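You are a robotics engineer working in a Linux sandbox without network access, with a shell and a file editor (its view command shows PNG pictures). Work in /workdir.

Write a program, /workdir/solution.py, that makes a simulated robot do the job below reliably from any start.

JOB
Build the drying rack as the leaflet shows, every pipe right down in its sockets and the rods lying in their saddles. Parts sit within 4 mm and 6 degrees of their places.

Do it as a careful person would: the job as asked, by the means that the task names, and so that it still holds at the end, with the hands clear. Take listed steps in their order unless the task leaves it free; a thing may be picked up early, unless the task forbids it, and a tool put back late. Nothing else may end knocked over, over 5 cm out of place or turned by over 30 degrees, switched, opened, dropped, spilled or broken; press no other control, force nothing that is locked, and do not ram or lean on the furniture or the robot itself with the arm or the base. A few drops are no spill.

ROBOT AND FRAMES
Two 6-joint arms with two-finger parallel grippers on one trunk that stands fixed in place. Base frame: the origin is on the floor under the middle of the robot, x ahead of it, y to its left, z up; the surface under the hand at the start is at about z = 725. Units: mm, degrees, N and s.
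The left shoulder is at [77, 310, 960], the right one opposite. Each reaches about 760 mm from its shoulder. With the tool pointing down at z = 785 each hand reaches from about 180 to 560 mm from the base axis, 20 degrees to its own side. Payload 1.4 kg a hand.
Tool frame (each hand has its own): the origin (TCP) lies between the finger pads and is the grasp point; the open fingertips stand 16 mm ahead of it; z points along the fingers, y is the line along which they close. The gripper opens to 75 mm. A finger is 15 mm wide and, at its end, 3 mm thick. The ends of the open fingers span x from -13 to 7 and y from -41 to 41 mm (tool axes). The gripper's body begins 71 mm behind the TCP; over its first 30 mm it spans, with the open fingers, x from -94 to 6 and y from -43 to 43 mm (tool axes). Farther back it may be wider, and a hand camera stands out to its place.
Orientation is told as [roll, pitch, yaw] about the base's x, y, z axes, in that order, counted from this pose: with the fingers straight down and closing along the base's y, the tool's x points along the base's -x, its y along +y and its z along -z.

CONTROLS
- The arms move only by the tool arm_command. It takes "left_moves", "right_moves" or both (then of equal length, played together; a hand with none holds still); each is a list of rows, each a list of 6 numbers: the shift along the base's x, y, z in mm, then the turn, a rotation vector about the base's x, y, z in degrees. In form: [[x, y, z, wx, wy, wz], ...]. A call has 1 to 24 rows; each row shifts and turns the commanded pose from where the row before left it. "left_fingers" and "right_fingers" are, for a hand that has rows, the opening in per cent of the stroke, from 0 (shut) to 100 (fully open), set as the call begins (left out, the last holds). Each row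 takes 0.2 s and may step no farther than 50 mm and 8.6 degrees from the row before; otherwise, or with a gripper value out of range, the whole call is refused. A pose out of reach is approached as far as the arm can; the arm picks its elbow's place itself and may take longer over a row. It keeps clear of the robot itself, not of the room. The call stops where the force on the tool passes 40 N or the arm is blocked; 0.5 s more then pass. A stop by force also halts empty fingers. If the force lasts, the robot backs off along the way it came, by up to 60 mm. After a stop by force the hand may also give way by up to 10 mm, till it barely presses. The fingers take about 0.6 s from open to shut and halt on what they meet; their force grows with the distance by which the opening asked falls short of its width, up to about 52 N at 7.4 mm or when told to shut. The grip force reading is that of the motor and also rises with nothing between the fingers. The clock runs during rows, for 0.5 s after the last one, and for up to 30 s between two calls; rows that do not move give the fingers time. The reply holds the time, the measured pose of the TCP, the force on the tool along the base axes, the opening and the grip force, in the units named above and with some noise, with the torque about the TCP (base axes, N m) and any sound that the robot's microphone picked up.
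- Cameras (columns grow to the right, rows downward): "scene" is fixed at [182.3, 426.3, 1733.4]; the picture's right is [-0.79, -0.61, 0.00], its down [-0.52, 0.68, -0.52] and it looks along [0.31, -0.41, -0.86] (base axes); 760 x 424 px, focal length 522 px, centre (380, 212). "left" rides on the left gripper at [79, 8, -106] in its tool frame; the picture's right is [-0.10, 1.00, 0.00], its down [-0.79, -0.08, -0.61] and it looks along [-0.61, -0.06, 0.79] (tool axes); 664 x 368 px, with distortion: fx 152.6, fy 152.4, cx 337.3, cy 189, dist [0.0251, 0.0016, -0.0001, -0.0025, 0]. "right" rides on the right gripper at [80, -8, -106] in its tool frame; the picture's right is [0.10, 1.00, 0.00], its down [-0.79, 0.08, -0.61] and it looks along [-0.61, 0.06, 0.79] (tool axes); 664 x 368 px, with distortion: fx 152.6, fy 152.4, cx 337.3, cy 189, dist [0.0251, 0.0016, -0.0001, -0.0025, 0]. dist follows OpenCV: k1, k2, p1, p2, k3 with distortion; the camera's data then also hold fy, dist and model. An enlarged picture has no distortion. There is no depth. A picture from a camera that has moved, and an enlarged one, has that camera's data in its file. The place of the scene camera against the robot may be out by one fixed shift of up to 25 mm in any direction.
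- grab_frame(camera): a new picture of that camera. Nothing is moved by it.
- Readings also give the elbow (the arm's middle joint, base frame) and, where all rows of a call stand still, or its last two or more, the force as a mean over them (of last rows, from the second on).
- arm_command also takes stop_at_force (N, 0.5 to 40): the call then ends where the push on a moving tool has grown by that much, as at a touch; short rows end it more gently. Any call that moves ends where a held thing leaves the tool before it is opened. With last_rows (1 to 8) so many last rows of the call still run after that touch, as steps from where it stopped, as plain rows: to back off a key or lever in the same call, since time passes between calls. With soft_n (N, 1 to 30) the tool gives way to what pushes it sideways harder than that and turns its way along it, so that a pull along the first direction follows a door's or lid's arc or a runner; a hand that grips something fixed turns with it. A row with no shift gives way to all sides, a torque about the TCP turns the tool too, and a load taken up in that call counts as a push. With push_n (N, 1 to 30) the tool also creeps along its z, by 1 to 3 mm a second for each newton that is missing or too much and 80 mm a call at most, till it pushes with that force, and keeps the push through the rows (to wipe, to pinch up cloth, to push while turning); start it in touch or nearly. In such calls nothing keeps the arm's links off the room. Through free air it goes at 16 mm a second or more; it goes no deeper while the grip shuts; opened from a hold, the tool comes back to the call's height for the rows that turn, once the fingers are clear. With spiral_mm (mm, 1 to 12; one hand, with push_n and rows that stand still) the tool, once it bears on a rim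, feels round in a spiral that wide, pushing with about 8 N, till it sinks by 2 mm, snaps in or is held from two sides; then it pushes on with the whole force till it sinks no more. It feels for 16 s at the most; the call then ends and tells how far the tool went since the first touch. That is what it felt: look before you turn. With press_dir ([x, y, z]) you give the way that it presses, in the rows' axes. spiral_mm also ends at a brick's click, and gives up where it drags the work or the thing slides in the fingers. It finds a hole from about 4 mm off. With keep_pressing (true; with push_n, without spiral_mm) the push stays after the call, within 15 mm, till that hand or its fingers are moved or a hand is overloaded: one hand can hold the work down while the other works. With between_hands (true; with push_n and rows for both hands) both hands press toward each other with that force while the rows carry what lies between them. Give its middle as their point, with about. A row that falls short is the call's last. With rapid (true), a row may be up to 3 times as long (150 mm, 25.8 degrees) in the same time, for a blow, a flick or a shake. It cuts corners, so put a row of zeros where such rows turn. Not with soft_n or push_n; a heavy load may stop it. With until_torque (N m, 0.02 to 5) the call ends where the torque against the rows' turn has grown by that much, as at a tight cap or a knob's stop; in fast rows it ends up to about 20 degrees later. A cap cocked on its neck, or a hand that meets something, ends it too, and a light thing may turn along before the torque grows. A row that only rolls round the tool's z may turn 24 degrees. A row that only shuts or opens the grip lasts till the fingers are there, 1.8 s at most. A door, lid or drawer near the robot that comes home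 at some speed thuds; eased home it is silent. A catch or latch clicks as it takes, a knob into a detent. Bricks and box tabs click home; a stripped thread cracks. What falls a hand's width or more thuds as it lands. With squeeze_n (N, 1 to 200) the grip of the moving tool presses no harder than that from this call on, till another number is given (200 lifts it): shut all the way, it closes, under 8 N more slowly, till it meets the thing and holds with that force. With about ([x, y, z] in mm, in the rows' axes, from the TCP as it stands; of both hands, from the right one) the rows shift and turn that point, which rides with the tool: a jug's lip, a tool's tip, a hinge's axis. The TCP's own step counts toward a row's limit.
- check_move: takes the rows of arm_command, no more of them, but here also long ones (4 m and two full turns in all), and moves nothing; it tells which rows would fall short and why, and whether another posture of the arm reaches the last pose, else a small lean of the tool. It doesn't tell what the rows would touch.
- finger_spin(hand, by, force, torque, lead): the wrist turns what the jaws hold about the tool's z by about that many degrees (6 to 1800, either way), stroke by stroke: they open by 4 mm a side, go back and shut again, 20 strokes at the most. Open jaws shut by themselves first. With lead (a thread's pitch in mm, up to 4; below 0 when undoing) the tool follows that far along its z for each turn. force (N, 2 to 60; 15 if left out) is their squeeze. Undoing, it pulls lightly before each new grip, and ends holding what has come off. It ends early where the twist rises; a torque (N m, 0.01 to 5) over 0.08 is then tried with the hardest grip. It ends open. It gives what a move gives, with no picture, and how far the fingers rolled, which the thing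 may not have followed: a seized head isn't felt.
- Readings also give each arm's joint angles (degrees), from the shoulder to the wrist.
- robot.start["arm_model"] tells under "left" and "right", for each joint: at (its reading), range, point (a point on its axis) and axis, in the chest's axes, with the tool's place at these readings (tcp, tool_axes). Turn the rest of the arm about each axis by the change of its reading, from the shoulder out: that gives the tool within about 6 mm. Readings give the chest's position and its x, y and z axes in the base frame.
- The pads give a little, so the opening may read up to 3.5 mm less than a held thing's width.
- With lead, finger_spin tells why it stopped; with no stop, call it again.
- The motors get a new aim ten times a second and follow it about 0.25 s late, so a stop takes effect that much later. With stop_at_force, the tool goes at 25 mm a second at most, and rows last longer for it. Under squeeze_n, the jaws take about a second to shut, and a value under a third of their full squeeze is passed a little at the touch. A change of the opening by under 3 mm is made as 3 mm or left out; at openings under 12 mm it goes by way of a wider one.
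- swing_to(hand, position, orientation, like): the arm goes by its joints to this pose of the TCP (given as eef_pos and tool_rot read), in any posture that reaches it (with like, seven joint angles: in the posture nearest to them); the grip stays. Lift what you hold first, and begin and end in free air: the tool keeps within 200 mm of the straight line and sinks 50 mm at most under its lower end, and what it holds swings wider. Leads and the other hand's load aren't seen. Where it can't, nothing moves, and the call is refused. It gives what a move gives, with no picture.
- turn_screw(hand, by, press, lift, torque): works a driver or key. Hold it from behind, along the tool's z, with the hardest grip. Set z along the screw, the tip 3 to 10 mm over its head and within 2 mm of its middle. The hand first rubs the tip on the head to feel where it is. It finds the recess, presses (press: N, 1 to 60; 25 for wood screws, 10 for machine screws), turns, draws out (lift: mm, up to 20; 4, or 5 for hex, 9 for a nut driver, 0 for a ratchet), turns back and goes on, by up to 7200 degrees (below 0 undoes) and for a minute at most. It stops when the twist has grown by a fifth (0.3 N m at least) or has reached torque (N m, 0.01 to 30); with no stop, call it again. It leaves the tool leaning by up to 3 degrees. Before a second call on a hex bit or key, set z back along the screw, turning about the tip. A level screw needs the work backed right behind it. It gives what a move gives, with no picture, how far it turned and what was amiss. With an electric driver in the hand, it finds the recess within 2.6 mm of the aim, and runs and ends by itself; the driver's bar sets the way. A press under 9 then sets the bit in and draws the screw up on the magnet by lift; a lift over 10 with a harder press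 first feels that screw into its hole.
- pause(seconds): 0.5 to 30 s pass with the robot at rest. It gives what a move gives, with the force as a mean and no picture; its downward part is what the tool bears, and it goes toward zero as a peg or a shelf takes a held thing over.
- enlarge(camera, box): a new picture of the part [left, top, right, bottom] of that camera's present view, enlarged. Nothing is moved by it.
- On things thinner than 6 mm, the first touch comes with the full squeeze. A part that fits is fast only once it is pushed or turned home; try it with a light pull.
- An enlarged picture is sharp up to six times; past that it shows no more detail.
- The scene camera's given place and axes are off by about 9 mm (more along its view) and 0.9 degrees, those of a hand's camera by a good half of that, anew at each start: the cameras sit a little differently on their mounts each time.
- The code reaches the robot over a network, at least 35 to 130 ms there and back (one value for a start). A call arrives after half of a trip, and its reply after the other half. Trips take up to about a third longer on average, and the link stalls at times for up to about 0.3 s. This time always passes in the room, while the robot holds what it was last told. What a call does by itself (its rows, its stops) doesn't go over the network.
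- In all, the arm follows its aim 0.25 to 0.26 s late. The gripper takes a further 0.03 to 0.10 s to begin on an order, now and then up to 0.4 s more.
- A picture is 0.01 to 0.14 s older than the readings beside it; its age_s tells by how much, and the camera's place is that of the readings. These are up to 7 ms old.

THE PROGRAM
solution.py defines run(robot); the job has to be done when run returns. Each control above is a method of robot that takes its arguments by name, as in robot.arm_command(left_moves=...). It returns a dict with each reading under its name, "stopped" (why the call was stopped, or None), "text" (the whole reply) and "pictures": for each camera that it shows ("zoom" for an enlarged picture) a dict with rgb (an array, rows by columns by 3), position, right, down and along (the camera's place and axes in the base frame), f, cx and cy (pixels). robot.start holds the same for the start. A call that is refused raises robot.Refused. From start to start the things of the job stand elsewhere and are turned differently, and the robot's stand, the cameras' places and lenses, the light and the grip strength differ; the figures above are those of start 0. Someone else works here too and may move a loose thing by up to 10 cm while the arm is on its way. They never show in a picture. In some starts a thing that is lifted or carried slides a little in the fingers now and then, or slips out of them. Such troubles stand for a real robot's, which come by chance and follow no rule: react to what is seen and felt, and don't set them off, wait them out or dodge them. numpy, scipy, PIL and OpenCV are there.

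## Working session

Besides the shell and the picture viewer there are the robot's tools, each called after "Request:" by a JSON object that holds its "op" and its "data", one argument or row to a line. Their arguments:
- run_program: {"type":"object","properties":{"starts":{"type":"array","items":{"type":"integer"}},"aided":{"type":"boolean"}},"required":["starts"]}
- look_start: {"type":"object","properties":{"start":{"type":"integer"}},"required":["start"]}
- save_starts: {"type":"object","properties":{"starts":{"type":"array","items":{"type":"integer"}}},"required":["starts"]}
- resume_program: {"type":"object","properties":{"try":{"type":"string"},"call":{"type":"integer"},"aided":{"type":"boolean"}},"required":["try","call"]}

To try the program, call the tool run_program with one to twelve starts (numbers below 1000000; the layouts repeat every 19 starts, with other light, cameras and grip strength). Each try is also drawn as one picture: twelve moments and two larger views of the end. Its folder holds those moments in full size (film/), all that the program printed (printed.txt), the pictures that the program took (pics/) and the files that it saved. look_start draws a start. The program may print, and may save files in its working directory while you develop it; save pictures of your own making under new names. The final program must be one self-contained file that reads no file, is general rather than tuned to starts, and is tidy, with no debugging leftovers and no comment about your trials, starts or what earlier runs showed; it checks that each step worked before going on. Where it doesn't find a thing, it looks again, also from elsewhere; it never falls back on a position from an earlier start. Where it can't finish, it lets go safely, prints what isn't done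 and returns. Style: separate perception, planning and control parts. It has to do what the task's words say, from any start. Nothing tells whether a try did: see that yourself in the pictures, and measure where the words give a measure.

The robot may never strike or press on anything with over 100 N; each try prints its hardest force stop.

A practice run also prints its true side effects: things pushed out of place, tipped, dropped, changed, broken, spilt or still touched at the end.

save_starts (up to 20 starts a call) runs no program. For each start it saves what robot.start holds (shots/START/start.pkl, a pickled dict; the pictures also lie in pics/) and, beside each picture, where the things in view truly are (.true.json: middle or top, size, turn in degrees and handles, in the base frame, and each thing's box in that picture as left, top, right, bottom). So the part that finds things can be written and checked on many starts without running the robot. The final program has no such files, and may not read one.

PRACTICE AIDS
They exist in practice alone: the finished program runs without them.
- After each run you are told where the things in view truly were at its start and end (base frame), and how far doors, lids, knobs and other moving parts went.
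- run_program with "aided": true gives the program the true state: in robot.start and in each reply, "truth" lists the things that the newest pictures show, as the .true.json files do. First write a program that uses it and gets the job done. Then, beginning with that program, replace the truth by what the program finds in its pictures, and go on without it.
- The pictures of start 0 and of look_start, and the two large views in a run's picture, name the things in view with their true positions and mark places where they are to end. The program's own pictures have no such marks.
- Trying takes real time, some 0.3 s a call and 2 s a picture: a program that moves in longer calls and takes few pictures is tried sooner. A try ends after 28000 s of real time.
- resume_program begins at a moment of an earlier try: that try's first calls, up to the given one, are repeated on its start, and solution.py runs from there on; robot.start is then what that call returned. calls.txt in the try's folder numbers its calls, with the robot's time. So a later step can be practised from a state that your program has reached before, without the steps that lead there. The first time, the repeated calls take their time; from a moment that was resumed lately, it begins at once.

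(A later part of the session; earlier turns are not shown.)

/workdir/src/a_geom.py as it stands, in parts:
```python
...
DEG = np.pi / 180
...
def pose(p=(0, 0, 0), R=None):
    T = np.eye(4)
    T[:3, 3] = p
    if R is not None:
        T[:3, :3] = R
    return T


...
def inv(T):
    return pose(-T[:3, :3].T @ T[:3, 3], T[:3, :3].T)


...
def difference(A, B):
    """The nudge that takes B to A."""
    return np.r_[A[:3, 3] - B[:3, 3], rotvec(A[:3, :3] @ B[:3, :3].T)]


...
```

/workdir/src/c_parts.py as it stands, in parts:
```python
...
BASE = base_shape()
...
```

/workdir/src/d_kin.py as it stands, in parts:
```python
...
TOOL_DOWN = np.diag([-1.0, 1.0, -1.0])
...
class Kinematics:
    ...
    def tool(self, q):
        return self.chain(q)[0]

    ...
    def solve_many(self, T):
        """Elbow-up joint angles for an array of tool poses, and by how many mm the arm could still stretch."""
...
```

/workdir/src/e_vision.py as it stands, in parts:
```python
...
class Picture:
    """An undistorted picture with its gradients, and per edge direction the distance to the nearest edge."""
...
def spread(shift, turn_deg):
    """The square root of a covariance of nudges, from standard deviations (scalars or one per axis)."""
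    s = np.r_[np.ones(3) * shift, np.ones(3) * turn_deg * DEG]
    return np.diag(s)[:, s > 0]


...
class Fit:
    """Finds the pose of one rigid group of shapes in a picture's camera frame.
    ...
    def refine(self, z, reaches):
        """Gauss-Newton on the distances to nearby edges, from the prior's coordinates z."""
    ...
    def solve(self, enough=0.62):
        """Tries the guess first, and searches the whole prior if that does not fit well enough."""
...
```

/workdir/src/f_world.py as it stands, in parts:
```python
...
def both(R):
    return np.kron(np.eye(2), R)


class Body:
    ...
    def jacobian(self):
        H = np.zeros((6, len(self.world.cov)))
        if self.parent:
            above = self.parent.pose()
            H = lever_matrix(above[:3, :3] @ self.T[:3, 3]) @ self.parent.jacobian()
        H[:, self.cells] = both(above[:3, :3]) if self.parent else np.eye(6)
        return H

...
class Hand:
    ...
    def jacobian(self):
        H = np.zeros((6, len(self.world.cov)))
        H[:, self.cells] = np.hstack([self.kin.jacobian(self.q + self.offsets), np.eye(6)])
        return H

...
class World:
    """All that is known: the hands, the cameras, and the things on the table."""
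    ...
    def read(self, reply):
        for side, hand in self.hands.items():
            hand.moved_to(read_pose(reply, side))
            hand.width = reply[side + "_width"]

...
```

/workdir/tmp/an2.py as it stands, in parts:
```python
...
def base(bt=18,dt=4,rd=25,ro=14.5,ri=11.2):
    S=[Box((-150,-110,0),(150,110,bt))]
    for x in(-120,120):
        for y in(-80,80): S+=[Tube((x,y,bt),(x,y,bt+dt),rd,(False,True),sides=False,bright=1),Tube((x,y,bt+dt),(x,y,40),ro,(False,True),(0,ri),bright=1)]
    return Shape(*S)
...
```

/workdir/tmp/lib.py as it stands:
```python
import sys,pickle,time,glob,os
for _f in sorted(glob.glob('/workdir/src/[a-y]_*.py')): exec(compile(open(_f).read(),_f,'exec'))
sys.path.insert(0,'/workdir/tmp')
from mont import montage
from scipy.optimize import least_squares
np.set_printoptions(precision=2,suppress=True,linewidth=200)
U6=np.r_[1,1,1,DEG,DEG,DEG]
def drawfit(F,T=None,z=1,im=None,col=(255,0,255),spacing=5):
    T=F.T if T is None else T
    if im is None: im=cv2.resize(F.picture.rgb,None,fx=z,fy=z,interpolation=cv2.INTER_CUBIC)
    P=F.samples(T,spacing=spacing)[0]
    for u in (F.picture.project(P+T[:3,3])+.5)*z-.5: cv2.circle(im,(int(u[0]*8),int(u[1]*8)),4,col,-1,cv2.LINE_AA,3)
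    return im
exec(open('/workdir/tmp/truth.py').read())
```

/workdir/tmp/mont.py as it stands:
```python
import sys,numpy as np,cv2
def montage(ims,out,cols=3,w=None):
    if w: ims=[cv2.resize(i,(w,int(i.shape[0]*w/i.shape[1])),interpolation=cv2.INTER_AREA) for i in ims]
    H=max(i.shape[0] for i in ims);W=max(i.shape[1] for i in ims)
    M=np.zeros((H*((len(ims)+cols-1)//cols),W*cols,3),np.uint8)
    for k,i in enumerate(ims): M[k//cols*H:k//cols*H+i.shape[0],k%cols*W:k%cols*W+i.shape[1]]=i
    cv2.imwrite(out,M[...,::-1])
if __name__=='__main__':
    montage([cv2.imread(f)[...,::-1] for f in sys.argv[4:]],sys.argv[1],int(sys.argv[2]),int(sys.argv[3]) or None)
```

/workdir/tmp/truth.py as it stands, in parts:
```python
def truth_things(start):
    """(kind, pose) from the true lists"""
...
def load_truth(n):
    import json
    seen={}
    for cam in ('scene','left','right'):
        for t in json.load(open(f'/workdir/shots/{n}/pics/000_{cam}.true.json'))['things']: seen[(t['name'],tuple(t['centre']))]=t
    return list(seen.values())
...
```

View /workdir/tmp/room1.png

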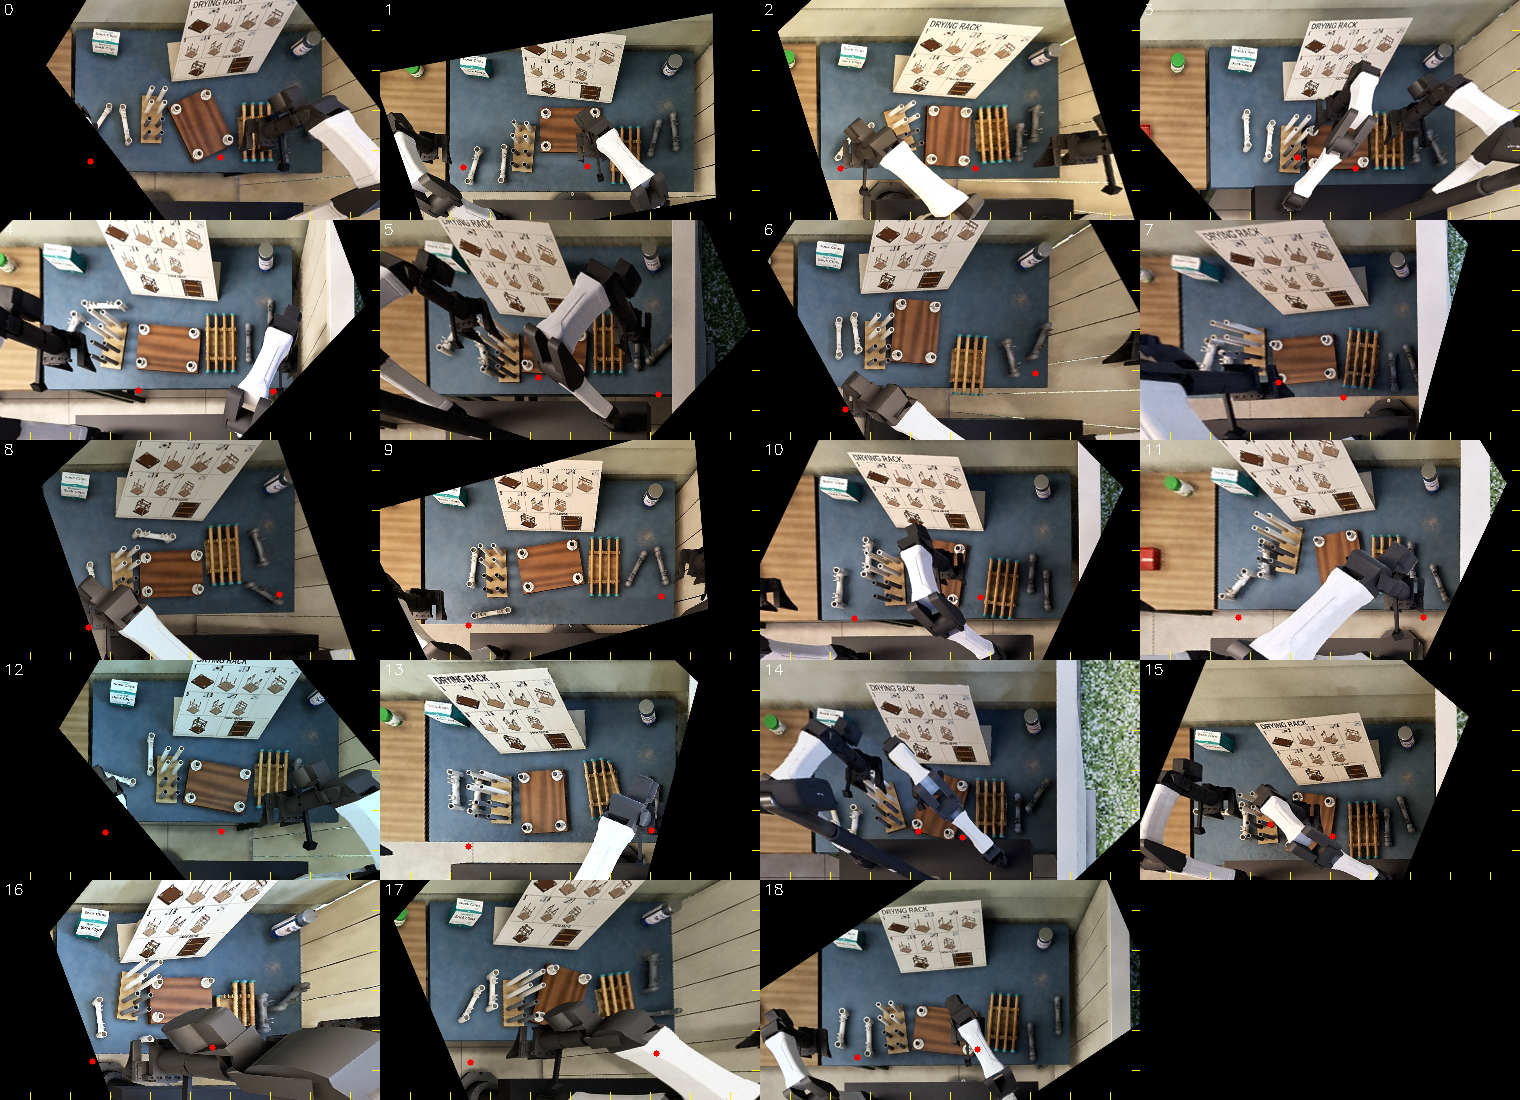

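```bash
cd /workdir; for s in 0 3 7 16; do echo "== $s"; grep -v '^\s*$' runs/011_start$s/printed.txt | cut -c1-130; done; ls runs/011_start0/pics | head -8
```

```text
== 0
   v4 scene f1674 base s0.81 n484 z1.7 d[-16.25  15.6   15.2    0.18   0.7   -0.35] 0.4s
   v5 left f486 fingers s0.86 n180 z1.4 d[ 3.03  0.78 -1.09 -0.26 -0.18  0.25] 0.3s
   v6 left f403 base s0.80 n309 z1.4 d[-8.24 -6.27 -6.21 -0.55  1.63 -1.23] 0.3s
   v7 left f507 fingers s0.68 n180 z1.5 d[ 0.26  0.25 -0.29  0.14 -0.2  -0.23] 0.0s
   v8 left f293 base s0.78 n241 z1.6 d[ 1.24  1.4   1.61 -0.04  0.15  0.18] 0.1s
   v9 left f510 fingers s0.63 n180 z0.6 d[-0.01 -0.11 -0.07 -0.06  0.01 -0.08] 0.0s
   v10 left f286 base s0.80 n244 z1.3 d[ 0.97  1.19 -0.5  -0.04 -0.37  0.16] 0.0s
   v11 left f292 base s0.63 n76 z3.0 d[-0.68  4.88 -5.64  0.57  0.18  0.04] 0.0s
   v12 left f266 base s0.61 n12 z1.8 d[-1.34  2.63 -3.85  0.34 -0.02 -0.06] 0.1s
   v13 right f485 fingers s0.84 n176 z2.6 d[-5.31 -7.35  5.65  0.25  0.31 -0.21] 0.2s
   v14 right f344 base s0.74 n275 z0.9 d[ 2.37  8.01  3.38  1.21 -0.51  0.01] 0.3s
   v15 right f462 fingers s0.57 n180 z0.8 d[ 0.02 -0.14 -0.01  0.   -0.1   0.18] 0.1s
   v16 right f299 base s0.78 n260 z2.9 d[ 0.25  4.27  3.23  1.08 -0.57 -0.28] 0.1s
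   v17 right f462 fingers s0.70 n180 z0.8 d[-0.03  0.17 -0.15  0.06  0.03  0.1 ] 0.0s
   v18 right f296 base s0.73 n291 z2.0 d[-1.2  -2.7  -1.05 -0.13 -0.08 -0.08] 0.1s
   v19 right f294 base s0.72 n248 z2.9 d[ 0.81 -5.6  -2.18 -0.48 -0.05 -0.19] 0.0s
   v20 right f266 base s0.70 n70 z4.0 d[-3.97 -6.32 -7.32 -0.73  0.1   0.08] 0.0s
== 3
   v4 scene f2108 base s0.82 n185 z0.8 d[12.55 -8.56  5.4  -0.18  0.04  0.41] 0.5s
   v5 left f428 fingers s0.40 n178 z2.7 d[ 2.58 -9.14 -3.47 -0.37  0.23  0.18] 0.2s
   v6 left f295 base s0.83 n270 z2.6 d[ 16.23 -36.74  -9.7   -2.02  -1.46  -3.15] 0.4s
   v7 left f480 fingers s0.57 n180 z4.1 d[ -4.83 -14.42  -5.85  -0.28  -0.37   0.37] 0.2s
   v8 left f317 base s0.75 n255 z1.9 d[ 2.35  1.83 -0.95 -0.11 -0.96  0.29] 0.1s
   v9 left f535 fingers s0.59 n180 z2.1 d[-0.68 -0.44 -1.05  0.23  0.07  0.04] 0.2s
   v10 left f269 base s0.82 n219 z2.3 d[-2.38 -1.55  0.71 -0.26 -0.22 -0.26] 0.1s
   v11 left f294 base s0.66 n134 z2.2 d[ 0.78  4.12 -2.41  0.36 -0.01  0.11] 0.0s
   v12 left f268 base s0.42 n85 z2.1 d[-1.51  3.67 -3.29  0.33 -0.04  0.02] 0.2s
   v13 right f485 fingers s0.79 n180 z2.6 d[ 8.73  5.61 -4.91  0.3  -0.28 -0.14] 0.2s
   v14 right f301 base s0.84 n267 z2.4 d[15.72 26.53 12.14  3.98 -2.42 -3.39] 0.3s
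   v15 right f535 fingers s0.63 n180 z1.1 d[ 0.13  0.15 -0.06  0.12  0.09  0.22] 0.0s
   v16 right f299 base s0.72 n266 z3.0 d[ 1.14 -4.86 -2.81 -0.1  -0.64 -0.32] 0.0s
   v17 right f534 fingers s0.53 n180 z0.8 d[-0.15  0.19 -0.29  0.01  0.01  0.05] 0.2s
   v18 right f266 base s0.81 n212 z3.0 d[-2.93  2.54  0.79  0.22 -0.05  0.28] 0.1s
   v19 right f279 base s0.71 n228 z3.3 d[-1.07 -6.3  -2.85 -0.55  0.06 -0.2 ] 0.0s
   v20 right f264 base s0.68 n113 z3.7 d[-2.38 -6.82 -5.82 -0.55  0.12 -0.2 ] 0.1s
== 7
   v4 scene f1403 base s0.74 n257 z0.9 d[13.56  2.38 10.19 -0.03 -0.44  0.75] 0.4s
   v5 left f485 fingers s0.83 n180 z2.3 d[ 2.87 -0.65 -5.27  0.74  0.03 -0.08] 0.0s
   v6 left f303 base s0.84 n272 z2.0 d[ 5.19  8.46 -6.66  2.62 -0.93 -4.19] 0.3s
   v7 left f525 fingers s0.67 n180 z0.9 d[ 0.08  0.17 -0.16  0.05 -0.02 -0.22] 0.0s
   v8 left f306 base s0.80 n246 z3.4 d[ 2.73 -2.54  5.74 -0.58 -0.25 -0.1 ] 0.1s
   v9 left f525 fingers s0.69 n180 z1.0 d[-0.01  0.04 -0.1   0.08 -0.03 -0.18] 0.0s
   v10 left f271 base s0.80 n200 z2.1 d[-2.18  0.54 -1.82 -0.03  0.21  0.07] 0.0s
   v11 left f277 base s0.83 n205 z3.2 d[ 1.96  4.4  -2.31  0.31  0.03  0.2 ] 0.1s
   v12 left f272 base s0.00 n0 z0.0 d[0. 0. 0. 0. 0. 0.] 0.0s
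   v13 right f489 fingers s0.78 n180 z2.5 d[ 4.08  5.77  1.32 -0.52 -0.18 -0.14] 0.2s
   v14 right f317 base s0.78 n262 z2.9 d[-23.41  -8.55 -11.59  -0.77   4.87  -0.13] 0.3s
   v15 right f521 fingers s0.71 n180 z1.2 d[-0.03 -0.06 -0.12 -0.16 -0.07  0.21] 0.0s
   v16 right f292 base s0.80 n241 z3.4 d[ 3.58 -2.14  4.91  0.29  0.05 -0.13] 0.1s
   v17 right f523 fingers s0.73 n180 z0.9 d[ 0.16  0.06 -0.1  -0.08 -0.06  0.12] 0.0s
   v18 right f347 base s0.78 n325 z2.1 d[ 1.21  1.69  0.8   0.16  0.25 -0.2 ] 0.1s
   v19 right f279 base s0.77 n236 z5.1 d[ 1.72 -7.01 -6.14 -0.73  0.15 -0.3 ] 0.1s
   v20 right f272 base s0.00 n0 z0.0 d[0. 0. 0. 0. 0. 0.] 0.0s
== 16
   v4 scene f1482 base s0.65 n267 z1.4 d[-21.53   9.68   4.93   0.42   0.18   0.3 ] 0.4s
   v5 left f489 fingers s0.86 n180 z1.7 d[-6.13  2.58  1.03 -0.22  0.16  0.12] 0.0s
   v6 left f328 base s0.81 n263 z0.5 d[ 5.07 -3.58 -0.33 -0.1  -0.8  -0.57] 0.1s
   v7 left f480 fingers s0.63 n180 z1.4 d[ 0.18  0.14 -0.06 -0.02 -0.13 -0.34] 0.0s
   v8 left f388 base s0.82 n327 z1.8 d[ 0.79 -0.34  3.77 -0.53 -0.7   0.27] 0.1s
   v9 left f481 fingers s0.75 n180 z0.7 d[ 0.05 -0.09 -0.03 -0.01 -0.09 -0.1 ] 0.0s
   v10 left f366 base s0.73 n345 z1.3 d[ 0.89  1.89 -0.99  0.11 -0.09  0.16] 0.1s
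   v11 left f293 base s0.76 n182 z1.5 d[-1.67  1.24 -2.47  0.25  0.16 -0.1 ] 0.0s
   v12 left f266 base s0.46 n65 z2.8 d[-0.06  4.75 -4.16  0.38  0.19  0.19] 0.2s
   v13 right f485 fingers s0.86 n180 z1.5 d[-0.25  3.3   0.73 -0.25 -0.3  -0.09] 0.3s
   v14 right f310 base s0.79 n261 z2.7 d[ -5.32 -14.02 -14.68  -0.25   3.41  -4.13] 0.3s
   v15 right f507 fingers s0.66 n180 z1.4 d[ 0.06  0.31 -0.05  0.06  0.01  0.35] 0.0s
   v16 right f290 base s0.75 n256 z2.1 d[ 1.35 -0.85 -0.28 -0.69  0.12 -0.18] 0.1s
   v17 right f508 fingers s0.62 n180 z0.9 d[ 0.08 -0.09 -0.07 -0.11 -0.08  0.12] 0.0s
   v18 right f286 base s0.83 n230 z2.8 d[ 1.68  1.04  4.19  0.24 -0.04  0.11] 0.1s
   v19 right f267 base s0.78 n164 z4.6 d[-3.97 -5.33 -8.46 -0.61  0.55 -0.04] 0.1s
   v20 right f293 base s0.00 n0 z0.0 d[0. 0. 0. 0. 0. 0.] 0.0s
000_left.json
000_left.png
000_right.json
000_right.png
000_scene.json
000_scene.png
004_zoom.json
004_zoom.png
```

```bash
cd /workdir/tmp; cat > foc.py <<'E'
from lib import *
def pic_of(e,k=1):
    C=e['read'];return Picture(dict(rgb=e['rgb'],f=e['f']*k,cx=e['centre'][0]+.5,cy=e['centre'][1]+.5,position=C[:3,3],right=C[:3,0],down=C[:3,1],along=C[:3,2]))
if __name__=='__main__':
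  for n in (0,3,7,2,4):
    LOG,S=pickle.load(open(f'/workdir/runs/011_start{n}/log.pkl','rb'));base,parts=truth_things(load_truth(n))
    O=pose(base[:3,3]);P=[(BASE,inv(O)@base)]+[(k.shape,inv(O)@T) for k,T in parts]
    for e in LOG:
        if e['tag']!='over': continue
        out=f"{n} {e['name']} f{e['f']:.0f}"
        for k in (.98,.99,1,1.01,1.02):
            p=pic_of(e,k);F=Fit(p,P,inv(e['C'])@O,spread(8,1.5)).solve(0.9);F.__dict__.update(F.refine(F.z,(3,2,2)))
            out+=f' {F.score:.3f}'
            if k==1: d=difference(O@inv(F.T),e['C'])/U6
        print(out,F.count,d,flush=True)
E
python3 foc.py
```

```text
0 left f292 0.629 0.644 0.656 0.645 0.627 854 [-5.37  0.89 -1.45 -0.12 -0.19  0.12]
0 left f266 0.483 0.484 0.475 0.482 0.486 552 [-1.58  1.63 -1.   -0.58  0.18 -0.04]
0 right f294 0.621 0.635 0.636 0.616 0.587 633 [ 2.58  2.69 -0.62  0.12  0.12  0.14]
0 right f266 0.412 0.416 0.413 0.412 0.406 709 [11.38  1.04 -3.44  0.38  0.32  0.74]
3 left f294 0.752 0.766 0.762 0.754 0.733 784 [11.65 -1.51 -1.57 -0.22  0.1  -1.03]
3 left f268 0.512 0.521 0.525 0.528 0.526 883 [16.96 -1.59 -3.59 -0.33 -0.09 -1.29]
3 right f279 0.487 0.515 0.526 0.509 0.486 703 [17.03  5.34 -0.68 -0.07  0.06  0.6 ]
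3 right f264 0.486 0.483 0.480 0.472 0.464 739 [19.98  3.93 -5.09  0.31 -0.51  0.77]
7 left f277 0.567 0.583 0.588 0.578 0.566 1013 [-4.38  1.11  0.79  0.05 -0.   -0.19]
7 left f272 0.632 0.673 0.693 0.686 0.654 833 [-2.21 -0.08  3.01 -0.48 -0.67 -0.2 ]
7 right f279 0.554 0.570 0.578 0.568 0.546 817 [-15.98   0.75  -1.22   0.11  -0.2   -1.29]
7 right f272 0.595 0.605 0.595 0.589 0.584 400 [-17.64  -0.26  -1.76   0.81  -0.75  -1.27]
2 left f292 0.668 0.703 0.730 0.726 0.699 788 [ 4.87 -0.41 -0.86 -0.16  0.05 -0.24]
2 left f267 0.604 0.613 0.612 0.593 0.568 880 [ 8.36 -0.5  -2.98 -0.31 -0.06 -0.46]
2 right f275 0.477 0.508 0.526 0.521 0.498 785 [ 1.66  0.55 -2.93 -0.25 -0.61 -0.01]
2 right f269 0.576 0.578 0.581 0.550 0.569 238 [10.94  4.55  1.6   0.17  0.21 -0.4 ]
4 left f274 0.534 0.547 0.553 0.547 0.540 973 [-0.41 -3.07  1.38  0.2   0.22  0.2 ]
4 left f275 0.625 0.649 0.654 0.627 0.598 814 [-2.9  -1.37  0.42 -0.42 -0.16  0.02]
4 right f275 0.415 0.433 0.448 0.462 0.464 730 [-6.68  3.05 -2.16 -0.52 -0.51 -0.42]
4 right f267 0.621 0.637 0.632 0.626 0.640 119 [-0.66  2.48  3.05  0.12  0.02 -0.16]
```

```bash
cd /workdir/tmp; cat > foc2.py <<'E'
from lib import *
for n in (0,1,2,3,4,5,7,11,12,16,17):
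    LOG,S=pickle.load(open(f'/workdir/runs/011_start{n}/log.pkl','rb'));base,parts=truth_things(load_truth(n))
    st=pickle.load(open(f'/workdir/shots/{n}/start.pkl','rb'));w=World(st)
    print(n,(difference(S['base'],base)/U6)[[0,1,5]],*[(S['offsets'][s]/DEG).round(1) for s in w.hands],*[(difference(S['mount'][s],w.hands[s].read_mount)/U6).round(1) for s in w.hands])
E
python3 foc2.py; cat /workdir/runs/011_start3/pics/006_zoom.json | head -50 | tr -d '\n '; ls /workdir/runs/011_start3/pics | tr '\n' ' '; head -30 /workdir/runs/011_start3/calls.txt | tr '\n' ';'
```

```text
0 [-1.83 -5.01 -0.61] [ 1.2 -0.2 -0.2 -0.4  1.8  0.7] [-0.5  0.4 -0.8  2.   0.4 -1.2] [ 0.9 -3.1 -2.5 -0.1  0.2 -0.1] [-3.9  3.1  9.5  0.4 -0.3 -0.1]
1 [-2.83 -2.11 -0.82] [ 0.5 -0.  -0.4  0.8  0.4 -2.2] [-0.4  0.2 -0.6  1.6 -0.4 -4.1] [-3.4  1.6  4.9 -0.1  0.1  0.1] [ 1.   0.6 -6.2  0.4 -0.  -0.1]
2 [-5.03  1.3  -0.01] [ 0.   0.  -0.2  2.   0.7 -1.2] [-0.1  0.4 -0.6  2.  -0.3 -3. ] [ 7.6 -0.2 -3.5 -0.5 -0.1  0.2] [ 6.3 -0.3 -5.4 -0.3  0.3  0. ]
3 [-14.49  -4.4   -0.95] [ 1.1 -0.3  0.   3.3  1.3  3. ] [-1.   0.1  0.3  4.4 -0.2 -3.2] [ 13.8   3.6 -17.9   0.4  -0.1   0.1] [ 8.   1.7 -8.1  0.2  0.4  0. ]
4 [2.54 2.23 0.59] [ 1.  -0.4 -0.1 -0.3  3.2  0.2] [ 0.4  0.  -0.2 -0.2  1.6  2.7] [ 0.8 -4.1 -2.8  0.7  0.3  0. ] [-1.  -1.6 -2.8 -0.1  0.2  0.2]
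5 [14.41 -2.29 -0.14] [ 0.3 -0.9  0.8 -4.5  1.5  7. ] [-0.3 -0.  -0.7 -2.3  0.1  0.5] [ 4.5 -0.4 -5.8 -0.6 -0.4 -0. ] [-13.8   7.7   6.7   0.3  -0.1   0.1]
7 [8.79 5.05 1.31] [-2.3 -0.1 -0.1 -0.2 -2.6  2.5] [ 1.4 -0.5  0.3 -4.1  1.3 -1.2] [ 2.7 -1.2 -5.4  0.4 -0.4 -0.4] [ 7.7 -1.7 -2.  -0.4 -0.4  0.4]
11 [-1.59 -4.96 -0.97] [ 0.8 -0.2 -0.3 -0.1  0.9 -0.8] [-0.8  0.1 -0.4  1.7 -0.3 -1.2] [-0.2  5.2  4.4 -0.1 -0.3 -0.7] [  4.4  -7.1 -11.    0.1   0.6   0.7]
12 [-5.61 -3.89 -0.2 ] [ 0.2  0.3 -0.3  1.7 -0.1  0.8] [-0.7  0.5 -0.7  3.1 -0.5 -3.4] [-4.7  0.9 -1.1  0.3  0.3 -0.2] [ 5.6 -1.  -3.1  0.3  0.1 -0.4]
16 [3.72 9.26 1.36] [-1.4  0.4 -1.   1.6 -0.6 -0.7] [ 0.8 -0.1 -0.4 -2.1 -1.3 -5.1] [-5.4 -0.5  3.4 -0.4 -0.1 -0.1] [ 2.4 -2.2 -0.7 -0.2  0.   0.5]
17 [ 2.82 -7.37 -0.54] [ 0.3 -0.6  0.4 -1.7 -1.9 -3.2] [ 0.1  0.6 -1.1  2.1  3.9 -0.2] [-3.1 -1.   8.6 -0.4  0.  -0.3] [ 3.3 -1.3  0.3  0.1  0.2  0.1]
{"position":[-316.8,857.3,2193.6],"right":[-0.75,-0.6615,0.0],"down":[-0.5207,0.5904,-0.6167],"along":[0.4079,-0.4625,-0.7872],"f":976.1,"cx":575.2,"cy":68.7,"age_s":0.121}000_left.json 000_left.png 000_right.json 000_right.png 000_scene.json 000_scene.png 004_zoom.json 004_zoom.png 005_zoom.json 005_zoom.png 006_zoom.json 006_zoom.png 007_zoom.json 007_zoom.png 010_zoom.json 010_zoom.png 011_zoom.json 011_zoom.png 013_zoom.json 013_zoom.png 014_zoom.json 014_zoom.png 017_zoom.json 017_zoom.png 018_zoom.json 018_zoom.png 021_zoom.json 021_zoom.png 023_zoom.json 023_zoom.png 027_zoom.json 027_zoom.png 028_zoom.json 028_zoom.png 031_zoom.json 031_zoom.png 032_zoom.json 032_zoom.png 035_zoom.json 035_zoom.png 036_zoom.json 036_zoom.png 038_zoom.json 038_zoom.png 041_zoom.json 041_zoom.png 1 4.1 s arm_command;2 7.9 s arm_command;3 8.1 s enlarge;4 8.2 s enlarge;5 8.4 s enlarge;6 8.6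 s enlarge;7 13.8 s arm_command;8 13.9 s enlarge;9 14.3 s enlarge;10 18.7 s arm_command;11 18.8 s enlarge;12 19.2 s enlarge;13 22.4 s arm_command;14 22.5 s enlarge;15 22.9 s enlarge;16 26.9 s arm_command;17 27.0 s enlarge;18 30.0 s arm_command;19 30.1 s enlarge;20 34.6 s arm_command;21 39.3 s arm_command;22 39.4 s enlarge;23 39.8 s enlarge;24 44.0 s arm_command;25 44.1 s enlarge;26 44.3 s enlarge;27 47.4 s arm_command;28 47.6 s enlarge;29 47.9 s enlarge;30 51.7 s arm_command;
```

```bash
cd /workdir/tmp; cat > foc3.py <<'E'
from foc import *
R=[]
for n in (0,1,2,3,4,5,7,11,12,16,17):
    LOG,S=pickle.load(open(f'/workdir/runs/011_start{n}/log.pkl','rb'));base,parts=truth_things(load_truth(n))
    st=pickle.load(open(f'/workdir/shots/{n}/start.pkl','rb'));w=World(st)
    O=pose(base[:3,3]);P=[(BASE,inv(O)@base)]+[(k.shape,inv(O)@T) for k,T in parts]
    for e in LOG:
        if e['tag']!='over': continue
        s=e['name'];p=pic_of(e);F=Fit(p,P,inv(e['C'])@O,spread(8,1.5)).solve(0.9);F.__dict__.update(F.refine(F.z,(3,2,2)))
        true=O@inv(F.T)@inv(S['mount'][s]);read=w.hands[s].kin.tool(e['q'][s])
        d=difference(true,read)
        print(n,s[0],f'{F.score:.2f}',F.count,(e['q'][s]/DEG).round(),'room',(d/U6).round(1),'tool',(both(read[:3,:3].T)@d/U6).round(1),'q',(np.linalg.solve(w.hands[s].kin.jacobian(e['q'][s]),d)/DEG).round(1),flush=True)
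E
python3 foc3.py
```

```text
0 l 0.66 853 [  1.  -1.  96.  73.  79. -77.] room [-2.2  1.8  2.5  1.2 -1.1  0.3] tool [ 1.5 -1.4 -3.1 -1.3  1.   0.2] q [ 0.4 -1.4  1.1 -0.8  1.3  0.4]
0 l 0.47 575 [-32.   7.  89.  72.  81. -71.] room [-0.6  2.8  2.6  1.   0.3  0.1] tool [ 1.6  2.2 -2.7 -0.6  0.9  0.1] q [ 0.1  0.1 -0.6  0.2  1.1  0. ]
0 r 0.64 631 [  7.  -1.  94.  73.  81. -71.] room [ 0.2 -0.   1.3 -0.6  1.2  1.1] tool [-0.3 -0.4 -1.2 -1.3  0.6 -1. ] q [ 0.1  1.2 -1.7  1.9  0.2 -1.1]
0 r 0.41 707 [-35.   8.  85.  73.  82. -73.] room [ 4.3  2.8 -1.5  1.2  1.6  1.3] tool [-4.7 -0.2  2.6 -2.2  0.3 -0.9] q [ 0.7  2.3 -2.7  2.5 -0.2 -0.6]
1 l 0.68 782 [  2.  -2.  96.  74.  80. -75.] room [ 1.4 -1.2  1.5  0.4 -0.  -2.3] tool [-1.7  1.3 -0.9  0.4  0.   2.3] q [ 0.3  0.3 -0.6  0.6 -0.  -2.1]
1 l 0.52 872 [-32.   5.  90.  72.  82. -68.] room [ 1.5 -1.   1.4 -0.1  0.5 -2.4] tool [-2.   0.3 -1.   0.9 -0.1  2.3] q [ 0.2  0.6 -1.   1.2 -0.4 -2.2]
1 r 0.55 535 [  8.  -1.  98.  69.  82. -67.] room [ 0.1  2.3  0.1 -0.6 -0.   4.1] tool [-2.3  0.5  0.4 -0.7 -0.1 -4.1] q [ 0.5  0.  -0.   0.6 -0.3 -3.7]
1 r 0.40 700 [-34.   8.  88.  70.  83. -69.] room [-0.2  3.7 -2.   0.3  0.2  3.8] tool [-1.6  3.5  1.8 -1.1 -0.7 -3.6] q [ 0.1 -0.4  0.9  0.3 -1.1 -3.6]
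2 l 0.73 787 [  3.  -1.  96.  71.  80. -74.] room [-1.1  1.3  0.1  0.7  1.3 -1.4] tool [ 1.4 -0.7 -0.6  1.5  0.7  1.3] q [-0.1  1.1 -1.3  1.9  0.2 -1.6]
2 l 0.61 881 [-30.   6.  90.  69.  82. -67.] room [ 0.5 -3.4 -1.6 -0.8  1.8 -1.4] tool [-2.2 -2.6  1.6  2.   0.7  1.1] q [ 0.6  1.4 -1.6  2.2 -0.  -0.9]
2 r 0.53 785 [ 24.   5.  89.  73. 100.  86.] room [-4.4 -1.6 -2.9 -1.3  1.2  2.9] tool [ 0.9 -5.2  1.7  1.1  0.  -3.2] q [ 0.1  0.4 -0.1  0.8  0.  -2.9]
2 r 0.58 237 [-21.  13.  81.  72. 101.  81.] room [ 2.4  7.9 -0.4  0.8  2.5  2.4] tool [ 8.1  0.6 -1.2  2.   0.7 -2.8] q [ 1.2  2.5 -3.6  3.4 -0.2 -1.3]
3 l 0.76 785 [  4.  -2.  99.  67.  80. -78.] room [-4.5  3.7 -1.7  0.4  3.4  2.4] tool [ 4.4 -4.2 -0.2  2.7  1.4 -2.9] q [-0.3  2.1 -2.4  3.3  0.7  2.1]
3 l 0.52 884 [-29.   6.  91.  67.  82. -72.] room [-0.6 -7.6 -3.3 -1.9  3.1  2.4] tool [-4.1 -6.7  2.8  2.9  1.5 -2.8] q [ 1.3  2.4 -2.7  3.4  0.9  3.6]
3 r 0.53 707 [  5.   5.  91.  72.  78. -92.] room [ 1.9 -0.1 -4.9 -0.6  3.7  3. ] tool [ 1.4 -0.7  5.  -4.3 -0.5 -2.1] q [-0.3  4.  -4.1  4.6 -0.4 -3.3]
3 r 0.48 738 [-32.   9.  87.  66.  82. -68.] room [ 2.4 10.7 -8.   2.5  3.3  3. ] tool [-6.5  9.   7.8 -4.6  0.5 -2.2] q [ 1.3  2.8 -2.4  4.  -0.9 -1.6]
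4 l 0.55 974 [18.  2. 93. 74. 96. 78.] room [ 1.1 -0.9  3.3  2.9 -1.8 -0.5] tool [-0.2 -2.  -3.1  0.3 -3.2  1.1] q [ 2.  -0.2 -0.7  0.2  3.5  0.8]
4 l 0.65 811 [-18.  11.  84.  76.  97.  83.] room [-2.2 -0.4  1.9  2.8 -0.1 -0.7] tool [-0.4  2.  -2.2  0.8 -2.6  1. ] q [ 1.2 -1.3  1.  -0.7  2.7  0.1]
4 r 0.45 731 [25.  5. 89. 75. 99. 81.] room [-1.9  2.5  0.9 -0.8 -1.9 -3. ] tool [ 2.9 -0.1 -1.5 -0.7 -2.2  2.8] q [ 1.7 -1.5  1.5 -0.8  2.4  4.4]
4 r 0.63 119 [-20.  14.  80.  75.  99.  77.] room [ 1.8  0.3  4.1 -1.  -0.5 -2.7] tool [-0.3  2.3 -3.8 -0.1 -1.4  2.6] q [ 0.7 -0.3 -0.6  0.5  1.5  3.3]
5 l 0.51 1012 [11.  1. 93. 75. 91. 45.] room [ 1.4 -4.1  6.1 -1.3 -5.3  7.2] tool [ 0.2 -4.8 -5.7  3.  -4.5 -7.3] q [ 0.6 -5.1  4.1 -4.3  1.2  7.7]
5 l 0.57 437 [-23.   9.  86.  75.  94.  50.] room [ 1.9 10.4  5.4  1.1 -5.4  7. ] tool [-11.3   0.6  -3.8   3.7  -3.2  -7.4] q [-2.1 -4.3  4.1 -4.9 -0.2  5. ]
5 r 0.53 636 [  6.  -0.  94.  77.  81. -74.] room [-1.1  1.1  6.4  0.4 -3.4 -0.3] tool [-2.1  0.5 -6.2  3.3 -1.  -0.2] q [ 0.2 -3.2  2.1 -2.4 -0.   0.5]
5 r 0.42 795 [-30.   5.  90.  73.  88. -50.] room [-1.8 -6.6  3.4 -1.1 -2.9 -0.2] tool [ 3.4 -5.9 -3.3  2.1 -2.4  0.2] q [-1.5 -2.4  2.  -2.7 -0.8 -1.2]
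7 l 0.59 1012 [ 20.   2.  93.  73. 101.  75.] room [-2.8 -1.8  2.9 -3.2  0.2  2.7] tool [ 2.3  0.8 -3.8  0.9  2.3 -3.4] q [-1.  -1.2  0.8 -0.  -2.7  2.3]
7 l 0.69 834 [-15.  12.  82.  75. 103.  80.] room [ 0.8 -0.5  4.  -3.2 -2.3  2.8] tool [-0.4 -1.3 -3.9  1.1  3.  -3.7] q [-1.5 -1.   0.5 -0.5 -3.4  2. ]
7 r 0.58 818 [ 47.  -4. 108.  67. 116.  26.] room [-6.2 12.8  3.4  2.3 -4.1  1.2] tool [-0.2 12.1 -8.2 -1.  -4.7  0.7] q [ 3.8 -2.9  2.  -2.5  1.7  2.6]
7 r 0.59 401 [ -0.   1. 105.  63. 115.  19.] room [-2.3  1.5  2.8 -0.6 -4.6  1. ] tool [ 1.7 -0.6 -3.6 -1.1 -4.5  1. ] q [ 0.7 -4.9  4.5 -4.4  0.5 -0.5]
11 l 0.68 834 [  2.  -2.  97.  74.  80. -76.] room [-1.2  0.   3.6  0.7 -1.2 -0.8] tool [-0.6 -0.6 -3.7 -1.1  0.4  1.1] q [ 0.4 -1.2  0.5 -0.4  0.7 -0.5]
11 l 0.65 700 [-31.   5.  91.  73.  82. -69.] room [-0.  -0.3  5.2  0.8  0.1 -0.7] tool [-1.2  0.5 -5.  -0.4  0.5  0.9] q [ 0.4 -0.2 -0.8  0.8  0.7 -0.5]
11 r 0.62 780 [  4.   3.  94.  73.  78. -95.] room [-0.1 -0.8 -1.5  0.1  0.9  1.2] tool [ 1.   0.5  1.3 -1.1 -0.4 -0.9] q [-0.3  0.8 -0.7  1.1 -0.4 -1.5]
11 r 0.44 688 [-32.   7.  91.  68.  82. -71.] room [ 1.   3.7 -3.   1.4  0.7  1.2] tool [-2.5  2.8  3.1 -1.7 -0.5 -0.8] q [ 0.1  0.9 -0.6  1.2 -1.  -0.9]
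12 l 0.73 882 [ 21.   2.  92.  72. 100.  79.] room [-1.2  1.2  0.1  0.2  1.1  0.8] tool [-0.5  1.6 -0.3 -1.2  0.3 -0.7] q [-0.2  0.7 -0.9  1.4 -0.1  0.7]
12 l 0.76 171 [-15.  11.  83.  74. 101.  83.] room [ 3.1 -4.3  3.6 -0.9  1.5  0.9] tool [ 3.9 -3.1 -4.  -1.8  0.5 -0.7] q [ 0.7  2.3 -4.   3.7 -0.1  1.7]
12 r 0.58 855 [ 24.   5.  89.  72. 100.  86.] room [-3.4 -2.6 -3.3 -1.8  3.   3.2] tool [-0.2 -4.8  2.4  2.8  0.5 -3.8] q [-0.3  2.2 -2.4  3.  -0.4 -3.6]
12 r 0.58 512 [-20.  13.  80.  72. 100.  82.] room [-2.4  7.4 -2.2  1.7  3.1  3.3] tool [ 6.9 -4.3 -0.3  2.6  1.8 -3.6] q [ 0.4  2.3 -3.1  3.8 -1.3 -2.7]
16 l 0.65 846 [  1.  -2.  96.  72.  81. -77.] room [-1.9  2.2 -0.6 -0.8  0.6 -0.5] tool [ 2.5 -1.5 -0.2  0.8 -0.8  0.2] q [-1.   0.1 -0.2  0.8 -1.1 -1.3]
16 l 0.58 880 [-32.   5.  90.  71.  83. -71.] room [-0.3 -3.7  0.6 -1.2  0.3 -0.7] tool [-2.2 -2.9 -0.8  1.2 -0.6  0.4] q [ 0.   0.3 -0.8  1.4 -1.  -0.5]
16 r 0.59 771 [18.  2. 92. 74. 96. 63.] room [-4.8  6.7  6.   0.7 -2.4  4.6] tool [ 6.9  2.2 -7.1 -3.1 -0.6 -4.2] q [ 1.3 -2.4  1.5 -1.9 -0.6 -3.2]
16 r 0.62 218 [-26.  10.  85.  74.  96.  59.] room [-4.5  2.   1.8 -1.3 -3.   4.5] tool [ 1.9 -4.1 -2.7 -3.7 -1.  -4. ] q [-0.3 -4.1  4.8 -4.5 -1.1 -4.7]
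17 l 0.72 906 [  1.  -1.  94.  77.  82. -74.] room [ 1.2 -1.6  3.5 -1.5 -2.9 -3. ] tool [-2.4  1.2 -3.  -1.9 -2.5  3.1] q [-0.7 -2.4  1.8 -1.8 -2.  -3.5]
17 l 0.59 880 [-32.   6.  88.  75.  84. -68.] room [ 2.9  3.9  3.5 -0.3 -2.9 -3.5] tool [-0.5  5.3 -2.7 -0.9 -3.   3.3] q [-1.5 -1.2  0.7 -1.3 -2.7 -4.5]
17 r 0.45 706 [24.  4. 90. 73. 96. 83.] room [-0.2 -3.7 -2.  -4.2 -0.5  0.2] tool [-2.8 -2.4  1.9  1.6 -3.7 -1.2] q [ 1.6  0.8 -1.1  1.6  4.2  0.5]
17 r 0.64 213 [-20.  13.  80.  74.  96.  79.] room [ 1.1  5.4  1.3 -2.7  3.3  0.2] tool [ 5.3  0.5 -2.1  2.7 -3.1 -1.3] q [ 2.7  2.2 -3.9  4.   4.1  1.6]
```

```bash
cd /workdir/tmp; cat > foc4.py <<'E'
from foc import *
from scipy.optimize import minimize
if not os.path.exists('foc4.pkl'):
  R={}
  for n in (0,1,2,3,4,5,7,11,12,16,17):
    LOG,S=pickle.load(open(f'/workdir/runs/011_start{n}/log.pkl','rb'));base,parts=truth_things(load_truth(n))
    st=pickle.load(open(f'/workdir/shots/{n}/start.pkl','rb'));w=World(st)
    O=pose(base[:3,3]);P=[(BASE,inv(O)@base)]+[(k.shape,inv(O)@T) for k,T in parts]
    for e in LOG:
        if e['tag']!='over': continue
        s=e['name'];p=pic_of(e);F=Fit(p,P,inv(e['C'])@O,spread(8,1.5)).solve(0.9);F.__dict__.update(F.refine(F.z,(3,2,2)))
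        true=O@inv(F.T)@inv(S['mount'][s]);read=w.hands[s].kin.tool(e['q'][s])
        if F.count>350: R.setdefault((n,s),[]).append((e['q'][s],difference(true,read)))
  pickle.dump(R,open('foc4.pkl','wb'))
R=pickle.load(open('foc4.pkl','rb'))
H={k:World(pickle.load(open(f'/workdir/shots/{k[0]}/start.pkl','rb'))).hands[k[1]] for k in R}
JJ={k:np.vstack([H[k].kin.jacobian(q) for q,d in v]) for k,v in R.items()}
def nll(x,mode):
    so=np.exp(x[:6])*DEG;ss,rp,rr=np.exp(x[6:9]);t=0
    for k,v in R.items():
        h=H[k];sg=1 if k[1]=='left' else -1
        if mode=='start': Jr=h.kin.jacobian(h.q)[:3]
        elif mode=='none': Jr=np.zeros((3,6))
        else: Jr=h.kin.jacobian(h.kin.solve_many(pose((x[10]*100,sg*x[11]*100,x[12]*100),TOOL_DOWN))[0])[:3]
        E=np.tile(np.eye(6)[:,:3],(len(v),1));A=JJ[k]-E@Jr
        C=A@np.diag(so**2)@A.T+E@E.T*ss**2+np.diag(np.tile([rp]*3+[rr*DEG]*3,len(v))**2)
        d=np.concatenate([d for q,d in v])-E[:,2]*x[9];t+=.5*d@np.linalg.solve(C,d)+.5*np.linalg.slogdet(C)[1]
    return t
for mode in('none','start','fixed'):
    r=minimize(nll,np.r_[np.log([1,1,1,2,2,3,3,1,.3]),0,3.5,3,8.5],args=(mode,),method='L-BFGS-B')
    print(mode,round(r.fun,1),np.exp(r.x[:9]),r.x[9:],flush=True)
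E
python3 foc4.py
```

```text
none -195.8 [0.22 0.5  0.   2.17 1.41 2.7  5.64 1.19 0.33] [0.7 3.5 3.  8.5]
start -228.1 [0.21 0.46 0.   2.26 1.39 2.71 3.47 1.17 0.33] [1.53 3.5  3.   8.5 ]
fixed -293.7 [0.27 0.36 0.   2.4  1.41 2.69 0.43 1.14 0.33] [2.11 4.84 3.18 7.13]
```

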